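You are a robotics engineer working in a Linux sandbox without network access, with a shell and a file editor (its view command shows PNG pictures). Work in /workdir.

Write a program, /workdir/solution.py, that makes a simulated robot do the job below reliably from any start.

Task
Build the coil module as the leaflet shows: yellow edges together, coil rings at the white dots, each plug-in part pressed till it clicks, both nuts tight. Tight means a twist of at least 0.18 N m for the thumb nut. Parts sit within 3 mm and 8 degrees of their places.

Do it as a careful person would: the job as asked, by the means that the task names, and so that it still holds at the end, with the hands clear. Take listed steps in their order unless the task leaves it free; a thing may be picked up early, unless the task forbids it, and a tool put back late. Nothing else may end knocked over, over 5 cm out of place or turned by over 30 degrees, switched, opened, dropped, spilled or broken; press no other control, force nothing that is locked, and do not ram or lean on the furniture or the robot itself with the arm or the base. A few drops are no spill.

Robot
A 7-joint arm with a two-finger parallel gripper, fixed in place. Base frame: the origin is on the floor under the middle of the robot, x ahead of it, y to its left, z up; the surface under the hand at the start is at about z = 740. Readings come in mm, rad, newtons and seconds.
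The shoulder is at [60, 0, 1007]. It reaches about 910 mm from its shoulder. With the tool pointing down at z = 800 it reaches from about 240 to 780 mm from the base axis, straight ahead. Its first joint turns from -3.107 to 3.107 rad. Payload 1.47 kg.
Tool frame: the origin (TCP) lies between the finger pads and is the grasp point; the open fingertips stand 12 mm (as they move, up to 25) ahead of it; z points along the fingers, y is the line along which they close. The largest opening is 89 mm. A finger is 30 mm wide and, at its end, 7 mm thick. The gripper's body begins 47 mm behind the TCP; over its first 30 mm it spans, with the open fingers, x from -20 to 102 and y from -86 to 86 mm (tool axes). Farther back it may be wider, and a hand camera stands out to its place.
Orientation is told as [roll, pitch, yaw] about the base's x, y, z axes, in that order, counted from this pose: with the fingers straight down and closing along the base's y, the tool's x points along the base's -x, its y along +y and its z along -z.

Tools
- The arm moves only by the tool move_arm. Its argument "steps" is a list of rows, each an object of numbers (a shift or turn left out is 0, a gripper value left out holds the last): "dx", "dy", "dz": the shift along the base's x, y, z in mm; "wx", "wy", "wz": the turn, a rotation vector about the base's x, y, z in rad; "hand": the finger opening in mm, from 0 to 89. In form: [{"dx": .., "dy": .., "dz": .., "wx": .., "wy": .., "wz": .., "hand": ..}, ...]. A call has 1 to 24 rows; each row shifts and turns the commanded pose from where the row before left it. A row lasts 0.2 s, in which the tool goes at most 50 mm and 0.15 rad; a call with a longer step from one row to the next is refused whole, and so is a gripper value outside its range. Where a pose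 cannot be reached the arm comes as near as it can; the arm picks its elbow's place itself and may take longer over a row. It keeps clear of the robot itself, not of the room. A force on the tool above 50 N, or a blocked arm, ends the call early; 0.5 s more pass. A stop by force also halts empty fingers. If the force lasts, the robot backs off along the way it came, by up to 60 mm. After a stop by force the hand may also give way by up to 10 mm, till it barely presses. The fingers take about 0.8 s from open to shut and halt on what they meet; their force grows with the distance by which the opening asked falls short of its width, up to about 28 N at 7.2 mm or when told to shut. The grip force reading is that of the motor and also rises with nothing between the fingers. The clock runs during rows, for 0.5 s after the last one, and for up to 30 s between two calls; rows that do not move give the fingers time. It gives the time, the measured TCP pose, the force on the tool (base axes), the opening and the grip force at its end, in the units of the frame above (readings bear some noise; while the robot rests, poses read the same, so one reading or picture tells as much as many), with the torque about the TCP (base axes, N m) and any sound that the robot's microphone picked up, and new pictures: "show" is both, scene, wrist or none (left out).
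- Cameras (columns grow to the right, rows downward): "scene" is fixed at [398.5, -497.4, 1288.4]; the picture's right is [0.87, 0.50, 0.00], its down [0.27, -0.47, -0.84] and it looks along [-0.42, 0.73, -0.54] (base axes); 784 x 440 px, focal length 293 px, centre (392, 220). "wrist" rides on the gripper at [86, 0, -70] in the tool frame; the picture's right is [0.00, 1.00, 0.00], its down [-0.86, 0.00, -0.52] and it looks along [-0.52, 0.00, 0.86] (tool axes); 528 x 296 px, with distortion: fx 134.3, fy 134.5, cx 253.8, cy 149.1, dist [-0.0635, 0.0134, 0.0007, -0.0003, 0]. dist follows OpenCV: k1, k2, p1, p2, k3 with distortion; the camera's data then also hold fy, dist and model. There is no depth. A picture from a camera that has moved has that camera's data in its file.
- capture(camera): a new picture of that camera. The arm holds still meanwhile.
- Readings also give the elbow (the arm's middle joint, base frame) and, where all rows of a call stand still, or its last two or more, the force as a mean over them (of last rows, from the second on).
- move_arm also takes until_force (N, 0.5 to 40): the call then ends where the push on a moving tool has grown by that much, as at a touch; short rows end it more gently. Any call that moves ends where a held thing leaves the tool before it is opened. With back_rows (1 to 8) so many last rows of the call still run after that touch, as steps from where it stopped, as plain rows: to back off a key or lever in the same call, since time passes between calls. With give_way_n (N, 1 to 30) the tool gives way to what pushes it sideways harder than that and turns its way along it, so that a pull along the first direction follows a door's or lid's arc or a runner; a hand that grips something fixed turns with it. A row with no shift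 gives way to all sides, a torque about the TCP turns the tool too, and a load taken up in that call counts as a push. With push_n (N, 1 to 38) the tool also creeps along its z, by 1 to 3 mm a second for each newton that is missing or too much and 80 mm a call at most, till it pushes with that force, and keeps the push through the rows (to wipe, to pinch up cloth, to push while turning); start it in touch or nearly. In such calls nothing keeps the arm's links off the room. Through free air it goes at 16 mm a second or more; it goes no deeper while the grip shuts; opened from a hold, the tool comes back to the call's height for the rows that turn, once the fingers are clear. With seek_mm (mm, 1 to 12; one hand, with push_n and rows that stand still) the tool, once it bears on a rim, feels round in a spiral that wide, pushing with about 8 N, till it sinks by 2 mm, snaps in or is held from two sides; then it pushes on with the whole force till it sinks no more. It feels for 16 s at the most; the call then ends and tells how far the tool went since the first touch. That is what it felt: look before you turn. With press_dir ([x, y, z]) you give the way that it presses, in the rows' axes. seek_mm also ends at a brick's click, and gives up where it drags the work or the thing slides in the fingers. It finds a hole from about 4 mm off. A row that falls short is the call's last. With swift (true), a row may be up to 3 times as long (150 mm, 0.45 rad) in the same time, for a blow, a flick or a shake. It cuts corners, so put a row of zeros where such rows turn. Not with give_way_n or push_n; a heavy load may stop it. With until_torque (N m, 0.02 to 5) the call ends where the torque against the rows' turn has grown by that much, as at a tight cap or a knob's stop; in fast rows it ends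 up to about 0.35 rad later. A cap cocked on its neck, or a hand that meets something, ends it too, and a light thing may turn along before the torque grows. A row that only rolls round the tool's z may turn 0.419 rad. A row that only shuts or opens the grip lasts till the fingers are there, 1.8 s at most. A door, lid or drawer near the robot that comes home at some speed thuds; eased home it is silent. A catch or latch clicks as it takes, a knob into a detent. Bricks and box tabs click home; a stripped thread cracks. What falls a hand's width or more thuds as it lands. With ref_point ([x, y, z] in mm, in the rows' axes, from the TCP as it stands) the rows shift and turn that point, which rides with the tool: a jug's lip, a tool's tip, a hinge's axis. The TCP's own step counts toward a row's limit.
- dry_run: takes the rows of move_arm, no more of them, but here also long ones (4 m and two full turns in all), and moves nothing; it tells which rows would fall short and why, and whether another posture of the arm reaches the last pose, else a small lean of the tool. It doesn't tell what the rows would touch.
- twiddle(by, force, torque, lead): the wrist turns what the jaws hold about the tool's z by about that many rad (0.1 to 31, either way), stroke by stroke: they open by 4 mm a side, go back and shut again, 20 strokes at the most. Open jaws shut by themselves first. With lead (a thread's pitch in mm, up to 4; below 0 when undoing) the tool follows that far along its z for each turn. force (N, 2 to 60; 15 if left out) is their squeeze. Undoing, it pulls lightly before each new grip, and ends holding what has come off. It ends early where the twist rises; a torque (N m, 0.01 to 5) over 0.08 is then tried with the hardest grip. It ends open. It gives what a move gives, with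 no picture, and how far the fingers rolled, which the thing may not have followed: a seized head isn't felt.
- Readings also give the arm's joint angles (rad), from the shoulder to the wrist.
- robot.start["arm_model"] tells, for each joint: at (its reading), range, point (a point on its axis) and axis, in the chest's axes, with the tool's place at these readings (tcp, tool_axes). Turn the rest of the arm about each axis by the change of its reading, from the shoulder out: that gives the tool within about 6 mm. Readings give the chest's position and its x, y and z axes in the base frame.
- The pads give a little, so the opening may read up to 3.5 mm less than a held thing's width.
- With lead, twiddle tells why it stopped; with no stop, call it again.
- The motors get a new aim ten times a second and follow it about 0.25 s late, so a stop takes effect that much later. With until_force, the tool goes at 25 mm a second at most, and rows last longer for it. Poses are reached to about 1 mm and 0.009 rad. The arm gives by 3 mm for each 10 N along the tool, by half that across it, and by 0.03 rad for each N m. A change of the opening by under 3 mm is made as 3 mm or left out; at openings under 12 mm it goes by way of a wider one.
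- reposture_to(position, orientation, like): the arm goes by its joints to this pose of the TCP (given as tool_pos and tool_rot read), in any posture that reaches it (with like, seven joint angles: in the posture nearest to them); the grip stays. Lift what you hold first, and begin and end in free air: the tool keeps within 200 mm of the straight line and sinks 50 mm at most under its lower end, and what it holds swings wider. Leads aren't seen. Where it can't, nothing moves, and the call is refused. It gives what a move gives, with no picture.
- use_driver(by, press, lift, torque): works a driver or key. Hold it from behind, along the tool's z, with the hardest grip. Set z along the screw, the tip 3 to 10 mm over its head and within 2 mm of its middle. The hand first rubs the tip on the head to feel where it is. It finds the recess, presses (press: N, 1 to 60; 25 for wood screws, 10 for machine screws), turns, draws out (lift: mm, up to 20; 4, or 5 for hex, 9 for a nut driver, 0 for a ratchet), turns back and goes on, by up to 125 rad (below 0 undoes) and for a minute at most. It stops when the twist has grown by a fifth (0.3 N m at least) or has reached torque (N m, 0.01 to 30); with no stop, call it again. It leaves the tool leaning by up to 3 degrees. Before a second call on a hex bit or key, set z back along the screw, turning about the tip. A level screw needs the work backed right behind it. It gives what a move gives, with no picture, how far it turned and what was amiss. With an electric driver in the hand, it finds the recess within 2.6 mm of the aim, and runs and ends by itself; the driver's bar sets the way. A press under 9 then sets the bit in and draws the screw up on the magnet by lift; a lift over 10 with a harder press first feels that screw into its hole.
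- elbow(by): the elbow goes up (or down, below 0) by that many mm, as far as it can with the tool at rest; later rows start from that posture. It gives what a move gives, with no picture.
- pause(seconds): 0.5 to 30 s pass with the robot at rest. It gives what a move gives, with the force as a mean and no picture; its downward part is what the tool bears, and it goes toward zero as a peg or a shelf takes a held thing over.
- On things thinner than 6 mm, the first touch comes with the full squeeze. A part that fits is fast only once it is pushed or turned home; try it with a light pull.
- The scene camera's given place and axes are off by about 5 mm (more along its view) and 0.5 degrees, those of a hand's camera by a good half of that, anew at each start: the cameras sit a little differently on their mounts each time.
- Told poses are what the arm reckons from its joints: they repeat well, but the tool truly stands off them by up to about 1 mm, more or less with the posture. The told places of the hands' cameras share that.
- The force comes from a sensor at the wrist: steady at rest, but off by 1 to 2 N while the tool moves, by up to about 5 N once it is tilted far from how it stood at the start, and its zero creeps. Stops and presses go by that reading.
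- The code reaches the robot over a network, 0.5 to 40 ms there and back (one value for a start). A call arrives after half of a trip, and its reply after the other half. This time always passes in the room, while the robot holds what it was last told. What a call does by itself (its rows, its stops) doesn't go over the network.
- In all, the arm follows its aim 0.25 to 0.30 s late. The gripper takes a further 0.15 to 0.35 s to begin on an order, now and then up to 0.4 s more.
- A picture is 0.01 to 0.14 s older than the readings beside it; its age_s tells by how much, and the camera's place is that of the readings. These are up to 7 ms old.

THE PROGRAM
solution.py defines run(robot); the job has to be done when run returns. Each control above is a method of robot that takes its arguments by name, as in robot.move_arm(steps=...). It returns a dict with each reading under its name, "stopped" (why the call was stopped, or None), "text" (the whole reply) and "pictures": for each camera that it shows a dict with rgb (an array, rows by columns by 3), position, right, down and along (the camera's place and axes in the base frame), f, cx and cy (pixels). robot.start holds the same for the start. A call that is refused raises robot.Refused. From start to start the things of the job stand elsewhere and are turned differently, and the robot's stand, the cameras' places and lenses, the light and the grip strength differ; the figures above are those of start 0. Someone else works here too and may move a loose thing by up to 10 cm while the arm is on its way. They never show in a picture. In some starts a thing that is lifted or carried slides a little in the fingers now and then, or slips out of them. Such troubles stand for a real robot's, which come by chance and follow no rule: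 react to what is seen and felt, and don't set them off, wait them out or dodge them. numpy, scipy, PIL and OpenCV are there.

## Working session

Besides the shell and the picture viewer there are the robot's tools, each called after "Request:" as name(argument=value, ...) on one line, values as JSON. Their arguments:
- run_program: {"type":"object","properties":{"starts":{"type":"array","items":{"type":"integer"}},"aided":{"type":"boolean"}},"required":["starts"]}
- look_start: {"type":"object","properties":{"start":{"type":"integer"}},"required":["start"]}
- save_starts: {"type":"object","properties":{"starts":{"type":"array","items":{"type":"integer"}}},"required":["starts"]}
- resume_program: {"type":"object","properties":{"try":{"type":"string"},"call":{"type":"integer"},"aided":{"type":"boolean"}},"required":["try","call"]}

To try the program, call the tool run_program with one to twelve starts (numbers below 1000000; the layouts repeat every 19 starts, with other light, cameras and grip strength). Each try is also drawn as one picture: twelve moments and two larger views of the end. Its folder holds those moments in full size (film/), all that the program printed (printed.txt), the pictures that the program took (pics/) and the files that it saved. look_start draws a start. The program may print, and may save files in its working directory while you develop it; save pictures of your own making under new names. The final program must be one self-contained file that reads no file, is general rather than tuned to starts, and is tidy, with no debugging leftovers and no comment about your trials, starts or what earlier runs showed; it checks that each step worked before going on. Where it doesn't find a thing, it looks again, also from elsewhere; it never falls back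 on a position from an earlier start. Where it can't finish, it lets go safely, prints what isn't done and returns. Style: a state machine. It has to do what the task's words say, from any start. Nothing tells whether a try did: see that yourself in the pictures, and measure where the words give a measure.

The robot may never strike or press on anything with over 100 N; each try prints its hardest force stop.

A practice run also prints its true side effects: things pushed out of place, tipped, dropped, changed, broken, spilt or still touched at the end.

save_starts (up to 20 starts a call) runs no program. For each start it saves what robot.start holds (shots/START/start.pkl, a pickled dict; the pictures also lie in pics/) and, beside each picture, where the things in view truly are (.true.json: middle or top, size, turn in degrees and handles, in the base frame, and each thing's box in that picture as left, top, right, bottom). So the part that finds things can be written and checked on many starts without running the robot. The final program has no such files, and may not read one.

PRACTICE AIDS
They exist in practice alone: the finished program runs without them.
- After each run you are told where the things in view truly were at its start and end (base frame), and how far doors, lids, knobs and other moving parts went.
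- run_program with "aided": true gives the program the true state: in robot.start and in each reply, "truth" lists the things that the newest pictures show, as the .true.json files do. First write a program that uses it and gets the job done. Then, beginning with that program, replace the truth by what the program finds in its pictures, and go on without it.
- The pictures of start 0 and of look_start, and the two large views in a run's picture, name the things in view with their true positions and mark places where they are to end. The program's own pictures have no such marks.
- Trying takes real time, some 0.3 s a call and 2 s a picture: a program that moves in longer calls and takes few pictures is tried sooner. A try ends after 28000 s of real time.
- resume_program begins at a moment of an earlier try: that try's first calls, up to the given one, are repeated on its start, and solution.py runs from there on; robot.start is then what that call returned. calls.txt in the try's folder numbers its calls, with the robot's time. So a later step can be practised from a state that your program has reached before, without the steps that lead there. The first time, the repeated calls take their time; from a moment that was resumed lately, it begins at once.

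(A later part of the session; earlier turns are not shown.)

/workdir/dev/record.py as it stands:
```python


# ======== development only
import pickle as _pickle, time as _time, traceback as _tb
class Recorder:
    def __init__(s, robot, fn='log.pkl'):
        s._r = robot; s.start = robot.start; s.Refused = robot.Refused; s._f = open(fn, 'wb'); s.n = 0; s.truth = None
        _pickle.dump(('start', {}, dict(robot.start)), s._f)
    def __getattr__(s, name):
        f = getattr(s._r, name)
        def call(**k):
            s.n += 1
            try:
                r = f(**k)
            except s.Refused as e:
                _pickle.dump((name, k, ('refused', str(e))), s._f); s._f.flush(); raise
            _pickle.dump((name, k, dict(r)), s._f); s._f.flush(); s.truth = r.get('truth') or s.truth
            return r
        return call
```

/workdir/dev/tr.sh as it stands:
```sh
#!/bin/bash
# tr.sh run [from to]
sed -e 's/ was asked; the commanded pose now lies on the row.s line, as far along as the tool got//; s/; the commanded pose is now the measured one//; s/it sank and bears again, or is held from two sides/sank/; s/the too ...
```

View /workdir/v/a.png

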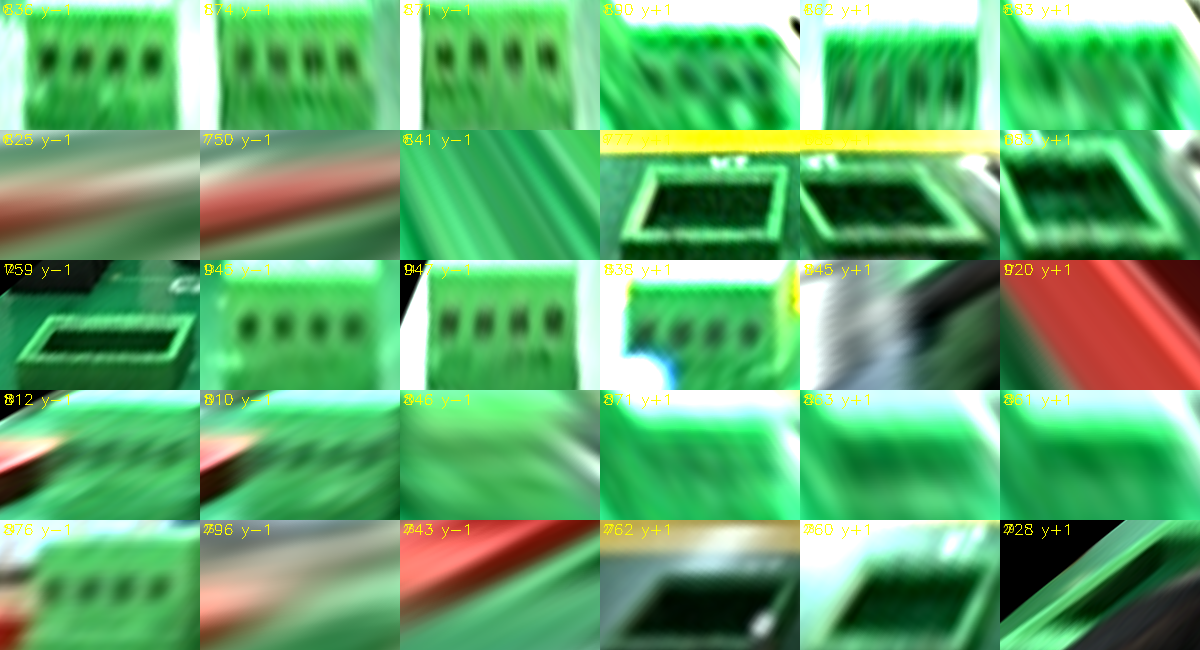

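```bash
cd /workdir; export OMP_NUM_THREADS=1; for s in 7 1 16; do echo == $s; W=190 dev/tr.sh 023_start$s | grep -v "module by\|seating" | awk '/FIT cover/{p=1} p' | tail -32; done
```

```text
== 7
      911 {'uf': 5} F[-1.8 -1.1  0.5] gap 59.9 left 1.2 off [0.2 0.9]  #7: touch 
      912 {'push_n': 5} F[-1.6 -1.1  3.2] gap 59.9 left 1.2 off [0.5 0.6]   
      913 72.0 F[-1.  -0.1 -0.2] gap 71.6 left 1.1 off [0.4 0.4]   
[915 t=1756 r=2525] inspect
    nut 0.84 at [406.9 424.3 757.7] tilt 4 TO [74.1 27.7 37.3]
    FIT nut w26 o38/38 lean 4>0 c0.0 hold [ 0.   0.  28.2]
      933 {'uf': 6} F[-0.8  0.   0.2] gap 37.5   
      934 0.0 F[-0.8  0.   0.4] gap 25.9   
      in_hand [-0.1  0.  -0.7] [-0.   0.1  0. ]
[943 t=1805 r=2585] screw
      944 {'uf': 3} F[-1.  -0.1  0.1] gap 25.9 left 6.2 off [-0.1 -0.4]  #7: touch 
      945 {'push_n': 6} F[-3.8 -2.8  6.6] gap 25.9 left 6.2 off [-0.1 -0.4]   
      946 {'by': 25, 'lead': 1.0, 'torque': 0.27} F[-1.   0.1 -0.1] gap 38.9 left 2.9 off [-0.2 -0.3]   moment: [-0.02, -0.14, -0.02] | fingers rolled: 18.675 | strokes: 7
      947 {'by': 25, 'lead': 1.0, 'torque': 0.27} F[-0.9 -0.3  0.2] gap 38.9 left 0.7 off [ 0.1 -0.4]   moment: [0.06, -0.13, 0.0] | fingers rolled: 15.708 | strokes: 6
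      948 {'by': 25, 'lead': 1.0, 'torque': 0.27} F[-0.5 -0.2  0.1] gap 38.3 left -0.3 off [0.7 0.2]  the twist at the wrist rose to the torque asked for moment: [0.03, -0.08, -0.01] | finge
      949 38.0 F[-0.6 -0.1  0.1] gap 38.3 left -0.3 off [0.6 0.2]   
[951 t=1970 r=2927] inspect
    nut 0.76 at [285.7 458.2 747.4] tilt 0 TO [ 84.3 109.8  47.6]
    FIT nut w26 o38/38 lean 0>0 c0.5 hold [ 0.  -8.  28.2]
      970 {'uf': 6} F[-0.9 -0.3  0.5] gap 38.1   
      971 0.0 F[-0.8  0.1  0.3] gap 25.1   
      in_hand [-0.1  0.   0.6] [-0.  -0.4  0. ]
[977 t=2022 r=2983] screw
      978 {'uf': 3} F[-1.2 -0.8  0.3] gap 25.1 left 9.5 off [-0.2 -0.2]  #6: touch 
      979 {'push_n': 6, 'seek_mm': 3} F[-1.1  0.4  1. ] gap 25.1 left 5.1 off [-0.9 -0.4]  #3: sank went [-0.7, -0.3, -4.5]
      980 {'by': 25, 'lead': 1.0, 'torque': 0.27} F[-0.8  0.2  0.4] gap 38.3 left 3.0 off [-3.3 -7.4]   moment: [-0.03, -0.13, 0.01] | fingers rolled: 18.326 | strokes: 7
      981 {'by': 25, 'lead': 1.0, 'torque': 0.27} F[-0.9 -0.1  0.2] gap 38.3 left -0.2 off [-2.  -8.1]   moment: [0.04, -0.15, -0.01] | fingers rolled: 15.533 | strokes: 6
      982 {'by': 25, 'lead': 1.0, 'torque': 0.27} F[-0.7 -0.2  0.2] gap 38.3 left -0.6 off [0.9 6.4]  the twist at the wrist rose to the torque asked for moment: [0.04, -0.12, 0.0] | fingers
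      983 38.0 F[-0.8 -0.2  0.2] gap 38.3 left -0.6 off [0.9 6.4]   
[985 t=2193 r=3522] finish
!! The coil module is built.
END 501 MB 401 s cpu 20
== 1
[1017 t=1917 r=2808] screw
      1018 {'uf': 3} F[-2.3  1.2  0.9] gap 25.2 left 4.9 off [-1.1  0.8]  #8: touch 
      1019 {'push_n': 6} F[-3.2 -1.2  5.5] gap 25.2 left 4.9 off [-1.1  0.8]   
      1020 {'by': 25, 'lead': 1.0, 'torque': 0.27} F[-0.5 -0.7  0.4] gap 38.5 left 2.4 off [-1.1  0.4]   moment: [0.12, -0.08, -0.01] | fingers rolled: 16.406 | strokes: 6
      1021 {'by': 25, 'lead': 1.0, 'torque': 0.27} F[-0.4 -1.1  0.2] gap 38.5 left 1.0 off [-1.1  0.2]   moment: [0.18, -0.05, -0.01] | fingers rolled: 15.708 | strokes: 6
      1022 {'by': 25, 'lead': 1.0, 'torque': 0.27} F[-0.5 -1.1  0.4] gap 38.5 left 0.6 off [-1.7  0.8]  the twist at the wrist rose to the torque asked for moment: [0.17, -0.08, -0.02] | fin
      1023 38.0 F[-0.7 -1.   0.5] gap 38.5 left 0.6 off [-1.7  0.8]   
[1025 t=2084 r=3153] inspect
    nut 0.51 at [297.5 369.9 749.4] tilt 31 TO [94.5 26.1 45.6]
    stop nut w26 o38/38 lean 8>30 c1.4 hold [ 0.  -0.8 30.6]
      1042 {'uf': 6} F[-0.7 -1.   0.6] gap 38.0   
      1043 0.0 F[-0.6 -1.1  0.6] gap 25.5   
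      in_hand [-1.2  0.  -2.4] [-0.   2.8 -0. ]
[1048 t=2137 r=3214] set_down
      1049 {'uf': 3} F[-0.7 -1.7  0.9] gap 25.5 left 3.6 off [-0.  -0.9]  #7: touch 
      1050 38.0 F[-0.7 -1.2  0.7] gap 38.5 left 3.5 off [ 0.7 -0. ]   
[1051 t=2141 r=3219] inspect
    nut 0.78 at [374.8 285.4 747.7] tilt 0 TO [ 17.2 110.6  47.3]
    FIT nut w26 o38/38 lean 0>0 c0.1 hold [ 0.  -4.  28.2]
      1068 {'uf': 6} F[-0.5 -1.   0.5] gap 38.0   
      1069 0.0 F[-0.8 -1.1  0.4] gap 25.5   
      in_hand [-0.2 -0.  -0.2] [-0.  -0.8 -0. ]
[1078 t=2190 r=3275] screw
      1079 {'uf': 3} F[-0.8 -0.5  1.1] gap 25.5 left 4.8 off [-0.2 -0.1]  #8: touch 
      1080 {'push_n': 6} F[-2.2 -2.4  5.4] gap 25.5 left 4.8 off [-0.1 -0. ]   
      1081 {'by': 25, 'lead': 1.0, 'torque': 0.27} F[-0.4 -0.3  0.6] gap 39.3 left 2.0 off [-4.3 -3.2]   moment: [0.06, -0.05, 0.0] | fingers rolled: 19.024 | strokes: 7
      1082 {'by': 25, 'lead': 1.0, 'torque': 0.27} F[-0.8 -0.5  0.7] gap 38.5 left -0.0 off [-3.3 -2.5]   moment: [0.09, -0.11, 0.0] | fingers rolled: 15.708 | strokes: 6
      1083 {'by': 25, 'lead': 1.0, 'torque': 0.27} F[-0.7 -0.7  0.3] gap 38.5 left -0.5 off [1.6 3.1]  the twist at the wrist rose to the torque asked for moment: [0.12, -0.1, -0.01] | finge
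      1084 38.0 F[-0.5 -0.4  0.5] gap 38.5 left -0.5 off [1.6 3.1]   
[1086 t=2355 r=4103] finish
!! The coil module is built.
END 492 MB 428 s cpu 20
== 16
    nut 0.51 at [308.  373.2 748.9] tilt 12 TO [ 78.  151.8  46.1]
    FIT nut w26 o38/38 lean 12>0 c0.5 hold [ 0.  10.  29.7]
      1023 {'uf': 6} F[ 1.4  0.2 -0.3] gap 38.0   
      1024 0.0 F[ 1.3  0.1 -0.3] gap 28.4   
!! pick: the nut is not between the pads as it should be
[1024 t=2133 r=3050] recover
      1025 38.0 F[ 1.7  0.1 -0.3] gap 38.0   
[1026 t=2135 r=3051] inspect
    nut 0.57 at [309.4 375.9 752.1] tilt 90 TO [ 76.6 149.1  42.9]
    stop nut w26 o38/38 lean 60>30 c3.3 hold [  0.  -14.9  31.1]
      1044 {'uf': 6} F[1.7 0.  1.1] gap 37.6   
      1045 0.0 F[1.3 0.1 1.5] gap 25.2   
      in_hand [0.7 0.  1. ] [0.  0.2 0. ]
[1054 t=2210 r=3137] set_down
      1055 {'uf': 3} F[ 0.6 -0.1 -0.1] gap 25.2 left 0.9 off [-0.1  0.5]  #10: touch 
      1056 38.0 F[ 1.3  0.1 -0.8] gap 38.3 left 1.1 off [-0.  0.]   
[1057 t=2215 r=3141] inspect
    nut 0.75 at [318.9 332.8 747.2] tilt 0 TO [ 67.1 192.2  47.8]
    FIT nut w26 o38/38 lean 0>0 c0.1 hold [ 0.   0.  28.2]
      1072 {'uf': 6} F[ 1.1  0.3 -0.3] gap 37.6   
      1073 0.0 F[ 1.3  0.4 -0.4] gap 25.2   
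      in_hand [-0.1 -0.  -0.7] [-0.   0.4 -0. ]
[1082 t=2260 r=3192] screw
      1083 {'uf': 3} F[ 1.6  0.8 -2.2] gap 25.2 left 4.9 off [-0.4 -0.4]  #7: touch 
      1084 {'push_n': 6} F[-4.2 -2.8  7.3] gap 25.2 left 4.9 off [-0.4 -0.4]   
      1085 {'by': 25, 'lead': 1.0, 'torque': 0.27} F[ 1.7  0.2 -0.4] gap 38.3 left 3.0 off [0.4 0.5]   moment: [-0.02, 0.27, 0.0] | fingers rolled: 16.406 | strokes: 6
      1086 {'by': 25, 'lead': 1.0, 'torque': 0.27} F[ 1.7  0.3 -0.6] gap 38.3 left 0.5 off [-0.4 -0.7]   moment: [-0.05, 0.28, 0.0] | fingers rolled: 15.708 | strokes: 6
      1087 {'by': 25, 'lead': 1.0, 'torque': 0.27} F[ 1.6  0.1 -0.5] gap 38.3 left -0.3 off [-1.3 -0. ]  the twist at the wrist rose to the torque asked for moment: [0.0, 0.26, 0.0] | finger
      1088 38.0 F[ 1.7  0.1 -0.5] gap 38.3 left -0.3 off [-1.3 -0. ]   
[1090 t=2424 r=3831] finish
!! The coil module is built.
END 499 MB 421 s cpu 20
```

```bash
cd /workdir; cat src/k_world.py src/i_arm.py
```

```text
# ---------------------------------------------------------------- what is where

COUNTS = {"sleeve": 2, "capacitor": 2, "relay": 2, "terminal": 1, "fuse": 1, "nut": 2, "coil": 8}
# scores from which a find is believed
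LEAST_SCORE = {"coil": 0.28, "sleeve": 0.33, "capacitor": 0.35, "relay": 0.35, "terminal": 0.38, "fuse": 0.38, "nut": 0.38,
               "chassis": 0.4, "board": 0.42, "cover": 0.3, "rack": 0.33, "tray": 0.38, "holder": 0.38,
               "board rest": 0.4, "cover rest": 0.3, "leaflet foot": 0.2}
HEADINGS = {"board": np.arange(0, 360, 6), "cover": np.arange(0, 180, 5), "leaflet foot": np.arange(-30, 31, 3)}
SURE_MARGIN = 0.13               # from this much over the least score, it is not looked for anew
CLOSE_SCORE = {"fuse": 0.52}     # from near; other red things come close to the least score
MODULE_SCORE = 0.15
CLUTTER_HEIGHT = 28.0
MODULE_TOP = 118.0
# places on the chassis that need an upright hand, and how far from the shoulder they may be for that
UPRIGHT_PLACES = np.array([(-STUD_X, 0, 694), (STUD_X, 0, 694), *[(*at, 715) for at in SOCKETS["relay"]]])


def mark_of(thing):
    return apply(thing.frame, MARKS[thing.kind][1])


def is_double(thing, other, views):
    """Whether the thing is only another reading of the other's paint, or could not be where it is for the other."""
    mark = mark_of(thing)
    if thing.kind != other.kind:
        return thing.clashes(other) or other.kind != "holder" and other.distance(mark[None]) < 1
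    eyes = itertools.compress((view.eye for view in views), nearness(views, mark[None])[:, 0])
    return thing.clashes(other) or np.median([np.linalg.norm(np.cross(mark_of(other) - mark, unit(eye - mark))) for eye in eyes]) < 9


def freedom_of(kind):
    return FREE if kind in PINCHES and kind != "chassis" else FLAT


class World:
    """All that is known about the bench."""

    def __init__(self, shoulder, views):
        self.shoulder = shoulder
        self.bench, self.half_width = find_bench(views)
        self.big, self.loose = {"leaflet": Thing("back row", self.bench @ pose((0, 365, 0)))}, []
        self.fitted = []                # kinds with their frames on the chassis
        size = np.array(Relief.SIZE) // 4
        self.cells = (lattice(*map(np.arange, size), [0]) * 4 * Relief.CELL + Relief.CORNER).reshape(*size, 3)
        self.bare = np.zeros(size, bool)
        self.explained = np.zeros(size, bool)
        self.snags = []                 # places where taking a thing did not work, each with the tool's pose or None

    @property
    def chassis(self):
        return self.big["chassis"]

    def module(self):
        return [Thing(kind, self.chassis.frame @ frame) for kind, frame in self.fitted]

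    def things(self, *without):
        return [thing for thing in [*self.big.values(), *self.loose] if thing not in without] + self.module()

    def needed(self, kind):
        return COUNTS.get(kind, 1) - sum(fitted == kind for fitted, _ in self.fitted)

    def snags_at(self, thing):
        return [tool for place, tool in self.snags if np.linalg.norm(place - thing.centre) < 12]

    def candidates(self, kind):
        """The things of a kind that are yet to be fitted: the sure, standing and topmost ones first."""
        things = sorted((thing for thing in [*self.big.values(), *self.loose] if thing.kind == kind), key=lambda thing: -thing.score)
        spare = things[self.needed(kind):]
        return sorted(things, key=lambda thing: (len(self.snags_at(thing)) + 2 * (thing in spare),
                                                 thing.score < LEAST_SCORE[kind] + SURE_MARGIN, -round(thing.centre[2] / 4)))

    def forget(self, thing):
        self.loose = [other for other in self.loose if other is not thing]
        if self.big.get(thing.kind) is thing:
            del self.big[thing.kind]
            self.explained &= self.covered([thing]) <= self.covered(self.things())

    def remember(self, thing):
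        if thing.kind in COUNTS:
            self.loose.append(thing)
        else:
            self.big[thing.kind] = thing

    def on_bench(self, local, inset):
        return (np.abs(local[..., 0]) < self.half_width - inset) & (local[..., 1] > inset)

    def possible(self, points):
        """Which points a part might be at: within reach, and not in the air before the bench."""
        local = apply(inverse(self.bench), points)
        return (local[:, 1] > 1.3 * (local[:, 2] - 30)) & (np.linalg.norm((points - self.shoulder)[:, :2], axis=1) < 900)

    def relief(self, *without):
        """The heights of the known things, of what else covers the table, of the back wall and the robot."""
        unknown = ndimage.binary_opening(self.on_bench(self.cells, 15) & ~self.bare & ~self.explained, np.ones((2, 2)))
        column = np.linalg.norm((apply(self.bench, self.cells) - self.shoulder)[..., :2], axis=2) < 90
        heights = np.max([unknown * CLUTTER_HEIGHT, column * 330, (self.cells[..., 1] > BENCH_DEPTH) * 900], 0)
        return Relief(self.bench, self.things(*without), np.kron(heights, np.ones((4, 4))).astype(np.float32))

    def note_bare_table(self, views):
        points = apply(self.bench, self.cells)
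        for view in views:
            near = np.linalg.norm(points - view.eye, axis=2) < 480
            self.bare |= near & (sample(view.paints[0] & view.clear, view.project(points)) > 0.6)
        self.explained |= self.covered(self.things())

    def covered(self, things):
        """The cells of the table that lie under the things or right beside them."""
        return Relief(self.bench, things).heights(apply(self.bench, self.cells), 14) > 0

    def find_big(self, kind, views, around=None, reach=130):
        """Looks for a big thing, all over the bench or round a place; returns whether it was found."""
        if kind == "leaflet foot":
            region = self.bench @ pose((0, 450, 0)), 250, 110
        elif around is None:
            region = self.bench @ pose((0, 300, 0)), self.half_width, 300
        else:
            region = pose((*around[:2], TABLE_Z), self.bench[:3, :3]), reach, reach
        known = [other for other in self.big.values() if other.kind in MARKS and other.kind != kind]
        thing = find_plate(kind, views, *region, HEADINGS.get(kind, np.arange(-54, 55, 6)), known * (around is None))
        if thing is None or thing.score < LEAST_SCORE[kind]:
            return False
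        self.remember(Thing("leaflet", thing.frame, thing.score) if kind == "leaflet foot" else thing)
        return True

    def take_stock(self, views):
        """Finds everything anew in views of the whole bench; the first time also how the camera sits."""
        placed = ["chassis", *dict(self.fitted)] if self.fitted else []
        if placed:
            self.locate_module(views, wide=True)
        for kinds in (("chassis", "board"), ("tray", "holder", "rack"), ("cover", "leaflet foot")):
            for kind in kinds:
                if kind not in placed and not self.confirm(self.big.get(kind), views):
                    self.find_big(kind, views)
            if "chassis" not in self.big:
                raise Trouble("the chassis is not to be seen")
            plates = list(filter(None, map(self.big.get, ("chassis", "board", "tray", "holder", "rack"))))
            if not placed and "cover" not in kinds:
                fit(plates, views, [freedom_of(plate.kind) for plate in plates], plates,
                    (3, 2.5, 2, 1.5, 1.2, 1.2), calibrate=True)
        for kind in ("board", "cover"):
            if kind in self.big and kind + " rest" not in self.big:
                self.find_big(kind + " rest", views, self.big[kind].centre)
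        self.find_loose(views, self.bench @ pose((0, 290, 0)), self.half_width, 330)

    def confirm(self, thing, views):
        """Refits a known big thing; returns whether it is still there."""
        if thing is None:
            return False
        found = improve(thing.kind, thing.frame, views, freedom_of(thing.kind), 3.0)
        if found.score < 0.8 * LEAST_SCORE[thing.kind]:
            return False
        fit([found], views, [freedom_of(thing.kind)], self.things(thing))
        thing.frame, thing.score = found.frame, found.score
        return True

    def add_fitted(self, kind, place):
        self.fitted.append((kind, place))
        SHAPES["module"] = module_shape(self.fitted)

    def locate_module(self, views, wide=False):
        """Sets the chassis by close views of all that is built so far; returns how well they bear that out."""
        kind, frame = "module" if self.fitted else "chassis", self.chassis.frame
        found = Thing(kind, frame, rate(SHAPES[kind], frame[None], views, 0.8)[0])
        rivals = [improve(kind, frame, views, FLAT, 3.0)]
        if wide and rivals[0].score < LEAST_SCORE["chassis"]:
            slides = lattice(*[np.arange(-120, 121, 8)] * 2, np.radians(np.arange(-60, 61, 5)))
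            rivals += best_guesses(kind, frame @ poses(slides * (1, 1, 0), turns(slides * Z)), views, FLAT, 3)
        found = max([found, *rivals], key=lambda thing: thing.score + 0.05 * (thing is found))
        if found.score > MODULE_SCORE:
            fit([found], views, [FREE if wide and not self.fitted else FLAT], self.loose, (2, 1.5, 1.2, 1.2))
            self.chassis.frame = flat_pose(*found.frame[:3, 3], heading(found.frame[:3, 0]))
        return found.score

    def find_askew(self, old, views):
        """Finds the board or the cover anew round its last place, however it lies."""
        found = [improve(old.kind, old.frame, views, FREE, 3.0, MODULE_TOP)]
        space = Space(views, pose((*old.centre[:2], TABLE_Z)), 135, 135, self.possible, MODULE_TOP + 35)
        for patch in space.patches(MARKS[old.kind][0], 3, self.things(old)):
            found += spot(old.kind, patch, views, MODULE_TOP)
        best = max(found, key=lambda thing: thing.score + 0.015 * (thing is found[0]))
        if best.score < 0.9 * LEAST_SCORE[old.kind] or np.linalg.norm(best.centre - old.centre) > 30:
            self.forget(old)
        if best.score >= 0.9 * LEAST_SCORE[old.kind]:
            fit([best], views, [FREE], self.things(old))
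            self.remember(best)
        self.note_bare_table(views)

    def find_loose(self, views, frame, half_width, half_depth, doubted=None):
        """Finds the small parts in a region anew."""
        def inside(thing):
            mark = mark_of(thing)
            return ((np.abs(apply(inverse(frame), mark)[:2]) < (half_width - 8, half_depth - 8)).all()
                    and np.count_nonzero(nearness(views, mark[None])) > 1)

        old = [thing for thing in self.loose if inside(thing)]
        self.loose = [thing for thing in self.loose if thing not in old]
        ground, known = self.relief(), self.things()
        found = [improve(thing.kind, thing.frame, views, FREE, 2.5, self.highest(ground, thing.centre)) for thing in old]
        sure = [new for new, thing in zip(found, old) if new.score > LEAST_SCORE[new.kind] + SURE_MARGIN and thing is not doubted]
        for kind, (plate, homes) in HOMES.items():
            kept = [Thing(kind, self.big[plate].frame @ home) for home in homes if plate in self.big]
            kept = [improve(kind, thing.frame, views, FLAT, 1.0) for thing in filter(inside, kept)]
            kept = [Thing(kind, thing.frame, thing.score + 0.08) for thing in kept if thing.score > LEAST_SCORE[kind]]
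            found += kept
            sure += [thing for thing in kept if not any(thing.clashes(other) for other in sure)]
        space = Space(views, frame, half_width, half_depth, self.possible, max(85, self.highest_foot + 15))
        for kind in COUNTS:
            believed = sure + [thing for thing in self.loose if thing.score > LEAST_SCORE[thing.kind] + SURE_MARGIN]
            wanted = max(self.needed(kind) - sum(thing.kind == kind for thing in believed), getattr(doubted, "kind", None) == kind)
            for patch in space.patches(MARKS[kind][0], 2 * wanted + 4, known + sure) if wanted > 0 else ():
                found += spot(kind, patch, views, self.highest(ground, patch))
        for thing in sorted(found, key=lambda thing: -thing.score):
            if thing.kind == "sleeve" and thing.frame[2, 2] < 0:
                thing.frame = thing.frame @ pose(76 * Z, turn(math.pi * X))
            better = sum(other.kind == thing.kind and other.score > thing.score for other in self.loose)
            if (thing.score > LEAST_SCORE[thing.kind] and better <= self.needed(thing.kind) and inside(thing)
                    and not any(is_double(thing, other, views) for other in self.things())):
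                self.loose.append(thing)
        for thing in filter(found.__contains__, self.loose):
            fit([thing], views, [FREE], self.things(), (2, 1.5, 1.2, 1.2))
            lay_flat(thing, views, self.things(thing))
        self.note_bare_table(views)

    @property
    def highest_foot(self):
        return 45 if self.needed("cover") else MODULE_TOP

    def highest(self, ground, point):
        """How high over the table a part's foot may be near that point."""
        return float(np.clip(ground.heights(point, 25), 12, self.highest_foot)) + 2

    def free_spots(self, relief, room, near, count=14):
        """Well separated bare places within easy reach, each with a cost."""
        points = apply(self.bench, self.cells)
        bare = ndimage.binary_erosion(self.bare, disc(room / 6 - 1)) & self.on_bench(self.cells, 55)
        points = points[bare & (relief.heights(points, room) == 0)]
        reach = np.linalg.norm((points - self.shoulder)[:, :2], axis=1)
        costs = (np.maximum(0, np.abs(reach - 510) - 90) / 80 + np.linalg.norm(points - near, axis=1) / 500
                 + 0.4 * (relief.heights(points, room + 20) > 0) + 0.5 * (np.linalg.norm(points - near, axis=1) < 30))
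        spots = []
        while len(spots) < count and np.isfinite(costs).any():
            spots.append((points[costs.argmin()], costs.min()))
            costs[np.linalg.norm(points - spots[-1][0], axis=1) < 40] = np.inf
        return spots

    def table_places(self, thing, relief, attitude):
        """Frames, with costs, at which a small part rests on the table in that attitude."""
        low = (thing.shape.extremes @ attitude[2]).min()
        room = 14 + np.linalg.norm(((thing.shape.extremes - thing.shape.middle) @ attitude.T)[:, :2], axis=1).max()
        return [(pose(point - rotation @ thing.shape.middle * (1, 1, 0) - low * Z, rotation), cost)
                for point, cost in self.free_spots(relief, round(room), thing.centre)
                for rotation in turns(np.outer(np.radians(np.arange(0, 360, 20)), Z)) @ attitude]

    def parking_places(self, thing, relief):
        """Frames, with costs, at which a plate lies level and within easy reach on the table or on other plates."""
        half = thing.shape.extremes.max(0)
        under = lattice(np.linspace(-half[0], half[0], 40), np.linspace(-half[1], half[1], 24), [0])
< truncated lines 258-260 >
..., [0]))
        spots = spots[np.abs(np.linalg.norm((spots - self.shoulder)[:, :2], axis=1) - 520) < 150]
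        places = []
        for rotation in turns(np.outer(np.radians(np.arange(0, 360, 15)), Z)):
            points = spots[:, None] + under @ rotation.T
            bearing = plates.heights(points, 3)
            level = bearing.max(1)
            steady = np.all([(bearing[:, quarter] > level[:, None] - 1.2).any(1) for quarter in quarters], 0)
            good = np.nonzero(steady & (level < 21) & (relief.heights(points, 9).max(1) < level + 1.5))[0]
            costs = np.linalg.norm(spots[good] - self.chassis.centre, axis=1) / 300
            places += [(pose(spots[good[k]] + level[good[k]] * Z, rotation), costs[k]) for k in np.argsort(costs)[:8:2]]
        return places

    def upright_places(self, thing, relief):
        """Frames, with costs, at which a small part can stand: the fuse only in its slot on the tray."""
        if thing.kind != "fuse":
            return self.table_places(thing, relief, np.eye(3))
        slots = likenesses("fuse", self.big["tray"].frame @ pose(FUSE_SLOT)) if "tray" in self.big else []
        return [(slot, 0) for slot in slots if np.linalg.norm(slot[:3, 3] - thing.frame[:3, 3]) > 8]

    def planner(self, kinematics, thing, *ignored):
        failed = [tool for tool in self.snags_at(thing) if tool is not None]
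        return Planner(kinematics, self.relief(thing, *ignored), thing, failed=failed)

    def plan(self, kinematics, thing, goals, *ignored):
        """The move that fits the thing, or else one that leaves it better placed for that; or None."""
        planner = self.planner(kinematics, thing, *ignored)
        rise = self.entry_height(thing.kind, goals[0]) + 24
        targets = [(frame, 0) for goal in goals for frame in likenesses(thing.kind, goal)]
        targets += [tipped for frame, _ in targets for tipped in self.tipped(thing.kind, frame)]
        return planner.best_move(targets, *FITTING_LEAN.get(thing.kind, (0.3, 6)), True, rise) or self.stopover(planner)

    def entry_height(self, kind, goal):
        """How far over its place a part first meets what takes it."""
        return SOCKET_HEIGHT if kind in SOCKETS else self.chassis.frame[2, 3] + STUD_TOP - goal[2, 3]

    def tipped(self, kind, goal):
        """The goal tipped a little toward the robot, with costs, where an upright hand may fall short of it."""
        outward = (goal[:3, 3] - self.shoulder) * (1, 1, 0)
        angles = np.radians((1.5, 3, 4.5, 6)) if np.linalg.norm(outward) > 695 and kind in [*SOCKETS, "nut"] else ()
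        return [(nudged(goal, np.r_[0, 0, 0, np.cross(unit(outward), Z) * angle]), 1 + 30 * angle) for angle in angles]

    def stopover(self, planner):
        return next(filter(None, (planner.best_move(places, 1.45, 0.6) for places in self.stopovers(planner))), None)

    def clearing(self, kinematics, thing, goals):
        """A part that is in the way of taking the thing, and a move that puts it aside; or None."""
        gaps = {other: other.distance(apply(thing.frame, thing.shape.corners)).min() for other in self.loose if other is not thing}
        near = sorted((other for other in gaps if gaps[other] < 45), key=gaps.get)
        if near and self.plan(kinematics, thing, goals, *near):
            for other in near:
                if move := self.stopover(self.planner(kinematics, other)):
                    return other, move
        return None

    def chassis_move(self, kinematics):
        """The least slide of the chassis after which the hand can stand upright where it has to; None if there is no need or way."""
        relief, chassis = self.relief(self.chassis), self.chassis
        foot = lattice(np.linspace(-145, 145, 40), np.linspace(-87, 87, 24), [0])
        slides = lattice(np.arange(-40, 41, 4), np.arange(-40, 41, 4), np.radians(np.arange(-12, 13, 2)))
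        slides = slides[np.hypot(*slides.T[:2]) < 43]
        frames = np.array([chassis.frame @ flat_pose(x, y, 0, yaw) for x, y, yaw in slides])
        places = frames[:, :2, :2] @ UPRIGHT_PLACES[:, :2].T + frames[:, :2, 3:] - self.shoulder[:2, None]
        beyond = np.maximum(0, np.linalg.norm(places, axis=1) - UPRIGHT_PLACES[:, 2]).max(1)
        costs = 5 * beyond + np.linalg.norm(slides * (1, 1, 150), axis=1)
        for index in np.argsort(costs):
            if costs[index] > 5 * (beyond[np.abs(slides).sum(1).argmin()] - 6):
                return None
            if relief.heights(apply(frames[index], foot), 2).max() < 1:
                return Planner(kinematics, relief, chassis).best_move([(frames[index], 0)], 0.8, 1.0)

    def stopovers(self, planner):
        """Lists of places where a thing may be put down for a new grip, the most useful first."""
        thing, relief = planner.thing, planner.relief
        if thing.kind in ("board", "cover"):
            yield self.parking_places(thing, relief)
            return
        lying = self.table_places(thing, relief, turn(math.pi / 2 * X))
        upright = self.upright_places(thing, relief)
        yield upright
        for frame, _ in upright[::max(1, len(upright) // 5)]:
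            back = Planner(planner.kinematics, relief, Thing(thing.kind, frame), 0.93).best_move(lying, 0.93, 2)
            if back is not None:
                yield [(back.target @ flat_pose(0, 0, 0, spin), 0) for spin in (0, math.pi)]
        yield lying + self.table_places(thing, relief, turn(-math.pi / 2 * X))


# the most that the hand may lean while it fits a thing, and what each radian of that costs
FITTING_LEAN = {"board": (0.8, 2), "cover": (0.8, 2), "nut": (0.07, 50), "sleeve": (0.3, 8)}
# ---------------------------------------------------------------- the arm

ROW_KEYS = ("dx", "dy", "dz", "wx", "wy", "wz")
WIDE_OPEN = 88
CAMERA_AT = np.array([86.0, 0.0, -70.0])
CAMERA_AXES = np.array([[0, -0.86, -0.52], [1, 0, 0], [0, -0.52, 0.86]])


class Arm:
    """The robot's controls in terms of poses."""

    def __init__(self, robot):
        self.robot, self.reading = robot, robot.start
        self.kinematics, self.camera = Kinematics(robot.start), Camera()
        self.heard = ""
        self.load = np.zeros((0, 3))    # points on what the hand holds, in the tool frame

    @property
    def tool(self):
        axes = Rotation.from_euler("xyz", self.reading["tool_rot"]).as_matrix() * (-1, 1, -1)
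        return pose(self.reading["tool_pos"], axes)

    @property
    def joints(self):
        return np.array(self.reading["joint angles"])

    @property
    def gap(self):
        return self.reading["finger_gap"]

    def call(self, control, **arguments):
        """Runs one control; returns whether it ran to its end."""
        try:
            self.reading = getattr(self.robot, control)(**arguments)
        except self.robot.Refused as refusal:
            raise Trouble(f"{control} was refused: {refusal}") from refusal
        self.heard += str(self.reading.get("heard") or "")
        return not self.reading["stopped"]

    def follow(self, path, hand=None, rest=0, step=48.0, **options):
        """Moves straight from pose to pose; returns whether nothing stopped it."""
        rows = []
        for start, end in zip([self.tool, *path], path):
            change = difference(end, start)
            count = max(1, math.ceil(max(np.linalg.norm(change[:3]) / step, np.linalg.norm(change[3:]) / 0.145)))
            rows += [dict(zip(ROW_KEYS, (change / count).tolist())) for _ in range(count)]
        rows += [{} for _ in range(rest)]
        if hand is not None and abs(hand - self.gap) > 1:
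            rows[0]["hand"] = float(hand)
        return all(self.call("move_arm", steps=rows[k:k + 24], **options) for k in range(0, len(rows), 24))

    def shift(self, offset, **options):
        return self.follow([shifted(self.tool, offset)], **options)

    def grip(self, opening):
        self.call("move_arm", steps=[{"hand": float(opening)}])

    def touch(self, goal, force, step=2.0):
        """Moves gently toward the goal; returns whether it met something on the way."""
        return not self.follow([goal], step=step, until_force=force)

    def press(self, force, seek=None):
        """Presses straight down, if asked first feeling round for a hole."""
        feel = {"seek_mm": seek} if seek else {}
        self.call("move_arm", steps=[{}] * 3, push_n=force, press_dir=[0, 0, -1], **feel)

    def wiggle(self, force, radius):
        """Presses straight down while going twice round a small circle."""
        spots = [0 * X, *(radius * direction(angle) for angle in np.arange(17) * math.pi / 4), 0 * X]
        self.call("move_arm", steps=[dict(zip(ROW_KEYS, step)) for step in np.diff(spots, axis=0).tolist()],
                  push_n=force, press_dir=[0, 0, -1])

    def settle(self, goal, tolerance=0.4):
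        """Creeps up to a pose until it is met closely."""
        for attempt in range(3):
            miss = difference(goal, self.tool)
            if np.linalg.norm(miss[:2]) < tolerance and abs(miss[2]) < 2 and np.linalg.norm(miss[3:]) < 0.006:
                return
            if not self.follow([nudged(self.tool, miss * (0.6 if attempt else 1))], step=15.0):
                raise Trouble("the hand met something")

    def headroom(self, joints, relief, gap, margin):
        """How far the arm must rise from that posture to be well clear of everything."""
        links = self.kinematics.links(joints)
        points = np.concatenate([group[::5] for group in hand_points(10 * math.ceil(gap / 10), 0)] + [self.load])
        return max(relief.shortfall(links[-1], points, 25, margin), relief.arm_shortfall(links))

    def travel(self, goal, relief, hand=None, margin=25.0):
        """Goes to the goal by way of the joints, rising over whatever is in between."""
        kinematics, start = self.kinematics, self.joints
        end = kinematics.solve(goal)
        if end is None:
            raise Trouble("a pose is out of reach")
        count = math.ceil(max(np.abs(end - start).max() / 0.08, gap_between(goal, self.tool)[0] / 25, 1))
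        postures = np.linspace(start, end, count + 1)
        path = [kinematics.forward(joints) for joints in postures]
        widest = max(self.gap, hand or 0)
        levels = np.array([tool[2, 3] + max(0, self.headroom(joints, relief, widest, margin))
                           for tool, joints in zip(path, postures)])
        levels = np.minimum(np.maximum.accumulate(levels), np.maximum.accumulate(levels[::-1])[::-1])
        levels = ndimage.maximum_filter1d(levels, 3)
        path = [self.within_reach(shifted(tool, Z * (level - tool[2, 3]))) for tool, level in zip(path, levels)]
        if hand is not None and path[0][2, 3] > self.tool[2, 3] + 3:
            self.follow(path[:1])
        self.go(thinned(path), hand=hand)
        self.mend_posture(path[-1], relief)
        if gap_between(goal, self.tool)[0] > 3:
            self.go([goal])

    def go(self, path, hand=None):
        if not self.follow(path, hand=hand, rest=1):
            raise Trouble(f"the way was blocked: {self.reading['stopped']}")

    def mend_posture(self, tool, relief):
        """Brings the elbow back up if it has strayed, high enough for the hand's swing."""
        joints = self.kinematics.solve(tool, spare=0)
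        if joints is None or np.abs(self.joints - joints).max() < 0.45 and gap_between(tool, self.tool)[0] < 4:
            return
        rise = max(self.headroom(between, relief, self.gap, 45) for between in np.linspace(self.joints, joints, 9))
        high = self.within_reach(shifted(tool, Z * max(0, rise)))
        joints = self.kinematics.solve(high, near=joints, spare=0)
        if joints is None:
            return
        if rise > 3:
            self.go([high])
        angles = Rotation.from_matrix(high[:3, :3] * (-1, 1, -1)).as_euler("xyz")
        with contextlib.suppress(Trouble):          # if it is refused, the posture will have to do
            self.call("reposture_to", position=high[:3, 3].tolist(), orientation=angles.tolist(), like=joints.tolist())
        if self.reading["stopped"]:
            raise Trouble("the arm met something as it changed its posture")
        if rise > 3:
            self.go([tool])

    def over(self, tool, relief, margin):
        """The pose, raised till the hand and its load are clear of everything, as far as the arm reaches."""
        joints = self.kinematics.solve(tool)
        rise = 0 if joints is None else max(0, self.headroom(joints, relief, self.gap, margin))
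        poses_over = [shifted(tool, Z * height) for height in np.linspace(rise, 0, 8)]
        return next((above for above in poses_over if self.kinematics.solve(above) is not None), tool)

    def within_reach(self, tool):
        """The pose, drawn toward the shoulder as far as needed."""
        inward = unit((self.kinematics.shoulder - tool[:3, 3]) * (1, 1, 0))
        wrist = apply(tool, Z * -self.kinematics.hand[2]) - self.kinematics.shoulder
        return shifted(tool, inward * max(0, np.linalg.norm(wrist) - 712))

    def look(self):
        view = View(self.robot.capture(camera="wrist")["pictures"]["wrist"], self.camera, last_row=245)
        view.cover([apply(self.tool, corners) for corners in box_corners(*hand_boxes(self.gap))[:12]
                    if corners[:, 2].min() > -90])
        return view

    def viewpoint(self, point, side, height, slant, relief):
        """A tool pose from which the camera sees the point from about that side (0: from beyond it)."""
        outward = heading(point - self.kinematics.shoulder)
        options = lattice((0, 0.4, -0.4, 0.8, -0.8), np.radians((0, 12, 24, 36)), (0, 50, 100, 150, 220, -60, -120))
        for swing, lean, drawn in options[np.argsort(np.abs(options) @ (1.2, 1.5, 0.008))]:
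            axes = turn(direction(outward + math.pi / 2) * -lean) @ hand_down(outward + side + swing)
            eye = point + direction(outward + side + swing) * slant * height - direction(outward) * drawn
            tool = pose(eye * (1, 1, 0) + Z * (TABLE_Z + height) - axes @ CAMERA_AT, axes)
            joints = self.kinematics.solve(tool, spare=12)
            if joints is None:
                continue
            rise = self.headroom(joints, relief, WIDE_OPEN, 25)
            tool = shifted(tool, Z * max(0, rise))
            across, down, along = (apply(inverse(tool), point) - CAMERA_AT) @ CAMERA_AXES
            joints = self.kinematics.solve(tool, spare=8)
            if (rise < 60 and abs(across) < along and -0.75 * along < down < 0.1 * along
                    and joints is not None and self.kinematics.awkwardness(joints) < 1):
                return tool
        return None


def thinned(path):
    """The path with as few poses as single rows can join."""
    kept = path[:1]
    for tool, following in zip(path[1:], path[2:]):
        distance, angle = gap_between(following, kept[-1])
        if distance > 47 or angle > 0.14:
            kept.append(tool)
    return kept + path[-1:]
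```

```bash
cd /workdir; export OMP_NUM_THREADS=1; W=190 dev/tr.sh 023_start1 | grep -B14 -A22 "module is not where" | cut -c1-170; cat dev/build.py dev/trace.py
```

```text
      in_hand [ 0.   0.  -0.7] [0. 0. 0.] TO(tool) [-0.   0.7  1. ] tilt 0/0
      module by 1 0.45 [ 0.6  0.2 -0. ] -0.05
      module by 1 0.37 [ 0.4 -0.3  0. ] 0.23
[223 t=455 r=834] plug
      224 {'uf': 3} F[-0.7  0.3  1.2] gap 2.3 left 9.1 off [-0.4  0. ]  #5: touch 
      225 {'push_n': 24, 'seek_mm': 4} F[-1.1 -0.9  1.8] gap 2.3 left 1.5 off [-0.5  0.3] snap #3: sank went [-0.2, 0.4, -6.4]
      226 14.0 F[-0.4  0.2  0.3] gap 14.0 left 0.5 off [-0.   1.2]   
[227 t=463 r=853] inspect
    coil 0.55 at [ 84.8 658.8 752.5] tilt 74 TO [ 0.2  1.2 -0.5]
    FIT coil w7 o19/19 lean 59>15 c4.6 hold [19.  14.9 69.4]
      242 {'uf': 6} F[-1.1  0.3  0.7] gap 19.2   
      243 0.0 F[-1.  -0.1  0.7] gap 6.8   
      in_hand [-1.7  0.   4.8] [-0.  -0.3  0. ] TO(tool) [ 3.   0.4 -3.3] tilt 37/37
      module by 1 0.00 [0. 0. 0.] 0.00
!! carry: the module is not where it was
[250 t=508 r=904] recover
      in_hand [-1.  -0.   0.3] [-0.  -0.3 -0. ] TO(tool) [ 4.3 -0.6 -2.7] tilt 75/74
[257 t=517 r=918] set_down
      258 {'uf': 3} F[-0.6  0.4  0.6] gap 6.5 left -4.3 off [0.5 0.1]  #12: touch 
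      259 19.0 F[-0.9  0.3  0.2] gap 18.7 left -4.1 off [ 0. -1.]   
[260 t=522 r=925] find_module
      module by 3 0.56 [ 0.   0.5 -0. ] -0.15
[272 t=545 r=953] inspect
    coil 0.51 at [ 63.6 491.8 753.3] tilt 82 TO [ 0.4  0.2 -0.3]
    stop coil w7 o19/19 lean 12>83 c5.0 hold [19.  21.7 65.4]
      286 {'uf': 6} F[-0.7  0.1 -0.1] gap 18.5   
      287 0.0 F[-0.7 -0.7  0.3] gap 6.8   
      in_hand [-1.6 -0.  -0.1] [-0.  -0.6  0. ] TO(tool) [1.9 0.8 0.9] tilt 1/1
[295 t=593 r=1014] set_down
      296 {'uf': 3} F[-0.6 -0.2  1.4] gap 6.8 left 5.6 off [0.4 0.2]  #7: touch 
      297 19.0 F[-0.5  0.   0.4] gap 18.7 left 5.6 off [0.1 0.1]   
    FIT coil w2 o14/14 lean 0>0 c0.3 hold [-9.5  0.  39.9]
      308 {'uf': 6} F[-0.8  0.   0. ] gap 14.0   
      309 0.0 F[-0.6 -0.2  0.1] gap 2.3   
      in_hand [-0.1 -0.  -1.4] [-0.   0.4 -0. ] TO(tool) [ 0.3 -0.2  0.3] tilt 1/1
      module by 1 0.41 [-0.   0.4  0. ] -0.08
      module by 1 0.32 [-0.8 -0.1  0. ] 0.23
import sys,glob,os,base64
"""build.py [final] [resume=<try>:<call>] [code...]"""
os.chdir('/workdir')
s='\n\n'.join(open(f).read() for f in sorted(glob.glob('src/*.py')))
if 'final' not in sys.argv:
    s+='\n'+open('dev/record.py').read()+open('dev/trace.py').read()
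    for a in sys.argv[1:]:
        if a.startswith('resume='):
            t,c=a[7:].split(':');s+='RESUME = (%d, %r)\n'%(int(c),base64.b64encode(open('runs/%s/state_%04d.pkl'%(t,int(c)),'rb').read()).decode())
        elif a.startswith('skip='):
            for t in a[5:].split(','):
                import pickle
                st=pickle.load(open('runs/%s/log.pkl'%t,'rb'))[2];f=sorted(glob.glob('runs/%s/state_*.pkl'%t))[0]
                s+='SKIP[%d] = (0, %r)\n'%(round(st['tool_pos'][0]),base64.b64encode(open(f,'rb').read()).decode())
        elif a.endswith('.py'): s+='\n'+open('dev/'+a).read()
        else: s+='\n'+a+'\n'
open('solution.py','w').write(s)
compile(s,'solution.py','exec')

import base64 as _b64, zlib as _zlib, sys as _sys
_LOG = open('trace.txt', 'w')
_print = print
def note(*a): _print(*a, file=_LOG, flush=True)
def print(*a): note('!!', *a); _print(*a)
np.set_printoptions(precision=1, suppress=True, linewidth=200)
def _plain(t): return (t.kind, t.frame, float(t.score))
def _state(job):
    w = dict(job.world.__dict__); w.pop('cells')
    w['big'] = {k: _plain(t) for k, t in w['big'].items()}; w['loose'] = [_plain(t) for t in w['loose']]
    return dict(world=w, mount=job.arm.camera.mount, table=job.arm.camera.table, kin=job.arm.kinematics.__dict__,
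                part=job.part and _plain(job.part))
def _restore(robot, S):
    job = Job.__new__(Job); arm = job.arm = Arm.__new__(Arm)
    arm.robot, arm.reading, arm.heard, arm.load = robot, robot.start, '', np.zeros((0, 3))
    arm.kinematics = Kinematics.__new__(Kinematics); arm.kinematics.__dict__.update(S['kin'])
    arm.camera = Camera(); arm.camera.mount, arm.camera.table = S['mount'], S['table']
    w = job.world = World.__new__(World); w.__dict__.update(S['world'])
    size = np.array(Relief.SIZE) // 4
    w.cells = (lattice(*map(np.arange, size), [0]) * 4 * Relief.CELL + Relief.CORNER).reshape(*size, 3)
    w.big = {k: Thing(*t) for k, t in w.big.items()}; w.loose = [Thing(*t) for t in w.loose]
    job.begin(); SHAPES['module'] = module_shape(w.fitted)
    return job
def _desc(m):
    a = m.thing.frame @ m.hold; b = m.target @ m.hold
    return '%s %s w%.0f o%d/%d lean %.0f>%.0f c%.1f hold %s' % ('FIT' if m.final else 'stop', m.thing.kind, m.pinch.width, m.opening, m.release, np.degrees(lean_of(a)), np.degrees(lean_of(b)), m.cost, m.hold[:3, 3])
def _instrument(job, rec, base=0):
    import functools as ft
    t0 = _time.time()
    for name in [n for n in STATES if hasattr(job, n)]:
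        def make(f, name):
            @ft.wraps(f)
            def g():
                job._n = 0 if name == 'count_in' else getattr(job, '_n', 0) + (name == 'inspect')
                if job.setbacks > LIMIT or job._n > 9: raise _Halt
                if name == 'choose':
                    open('state_%04d.pkl' % (rec.n + base), 'wb').write(_zlib.compress(_pickle.dumps(_state(job))))
                    if STOP(job): return None
                note('[%d t=%.0f r=%.0f] %s' % (rec.n + base, job.arm.reading['time'], _time.time() - t0, name))
                r = f()
                if name == 'look_under': note('   ', 'rest', job.world.big.get('board rest') and round(job.world.big['board rest'].score, 2))
                if name == 'plan' and job.move: note('   ', _desc(job.move))
                if name == 'inspect': note('    %s %.2f at %s tilt %.0f' % (job.part.kind, job.part.score, job.part.centre, np.degrees(np.arccos(np.clip(job.part.frame[2, 2], -1, 1)))), _near_truth(job, job.part))
                if name == 'survey': note('   ', ' '.join('%s %.0f' % (t.kind[:4], 100 * t.score) for t in job.world.things()))
                return r
            return g
        setattr(job, name, make(getattr(job, name), name))
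    call = job.arm.call
    def traced(control, **k):
        r = call(control, **k); R = job.arm.reading
        k = {} if control == 'reposture_to' else k
        special = control == 'twiddle' or 'push_n' in k or 'until_force' in k or not r or R.get('heard') or (control == 'move_arm' and k['steps'] and set(k['steps'][0]) == {'hand'})
        if special:
            left = ' left %.1f off %s' % (job.height_left(), (job.arm.tool @ inverse(job.hold) - job.move.target)[:2, 3]) if job.hold is not None and job.height_left() < 130 and np.linalg.norm((job.arm.tool @ inverse(job.hold) - job.move.target)[:2, 3]) < 20 else ''
            text = ' | '.join(l for l in R['text'].split('\n') if not l.startswith(('time', 'tool_', 'contact_f', 'mean f', 'finger_', 'joint', 'elbow', 'chest', 'heard', 'truth', 'stopped', 'moment' if control != 'twiddle' else '#')))[:330] if control == 'twiddle' or 'push_n' in k else ''
            note('      %d %s F%s gap %.1f%s' % (rec.n + base, {a: b for a, b in k.items() if a not in ('steps', 'press_dir')} or (k['steps'][0].get('hand', '') if k else control), np.array(R['contact_force']), R['finger_gap'], left), R.get('heard') or '', (R['stopped'] or '').replace('stopped in row ', '#').replace('the force on the tool changed by as much as', 'touch')[:140], text)
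        return r
    job.arm.call = traced
    G = globals()
    def spy(name, say):
        f = G[name]
        def g(*a, **k):
            r = f(*a, **k); note('     ', name, say(r, *a)); return r
        G[name] = g
    def slip(r, move, hold, tool, *a):
        d = difference(inverse(r) @ pose(move.thing.shape.middle), inverse(hold) @ pose(move.thing.shape.middle)); return '%s %s' % (d[:3], np.degrees(d[3:])) + _held_truth(job, Thing(move.thing.kind, tool @ inverse(r)), tool)
    spy('in_hand', slip); spy('seating', lambda r, *a: '%.1f %.2f' % r[:2])
    lm = job.world.locate_module
    def located(views, **k):
        a = job.world.chassis.frame; r = lm(views, **k); d = difference(job.world.chassis.frame, a); note('      module by %d %.2f %s %.2f' % (len(views), r, d[:3], np.degrees(d[5]))); return r
    job.world.__class__.locate_module = lambda s, v, **k: located(v, **k)
def _near_truth(job, thing):
    T = job.arm.robot.truth
    d = [np.array(t['centre']) - thing.centre for t in T or [] if 'centre' in t]
    return 'truth off %s' % min(d, key=np.linalg.norm) if d else ''
def _held_truth(job, thing, tool):
    T = [t for t in job.arm.robot.truth or [] if 'centre' in t]
    t = min(T, key=lambda t: np.linalg.norm(t['centre'] - thing.centre), default=None)
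    if t is None or np.linalg.norm(t['centre'] - thing.centre) > 25: return ''
    return ' truth off(tool) %s tilt %s/%.0f' % ((t['centre'] - thing.centre) @ tool[:3, :3], t.get('tilt'), np.degrees(np.arccos(min(1, thing.frame[2, 2]))))
STATES = 'survey slide_chassis look_under find_module count_in search choose inspect plan pick carry set_down plug tamp thread screw try_again verify recover give_up finish draw_chassis nudge put_back'.split()
def STOP(job): return False
def SETUP(job): pass
RESUME = None
SKIP = {}
LIMIT = 7
class _Halt(Exception): pass
def run(robot):
    rec = Recorder(robot)
    RESUME = globals()['RESUME'] or SKIP.get(round(robot.start['tool_pos'][0]))
    if RESUME:
        job = _restore(rec, _pickle.loads(_zlib.decompress(_b64.b64decode(RESUME[1])))); _instrument(job, rec, RESUME[0]); SETUP(job); first = job.choose
    else:
        job = Job(rec); _instrument(job, rec); SETUP(job); first = job.survey
    try: job.run(first)
    except _Halt: note('HALT')
    except Exception: note(_tb.format_exc()); raise
    import resource
    note('END', resource.getrusage(0).ru_maxrss // 1000, 'MB', '%.0f s cpu' % _time.process_time(), len(job.world.fitted)); return
    note('END', [k for k, _ in job.world.fitted])
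```

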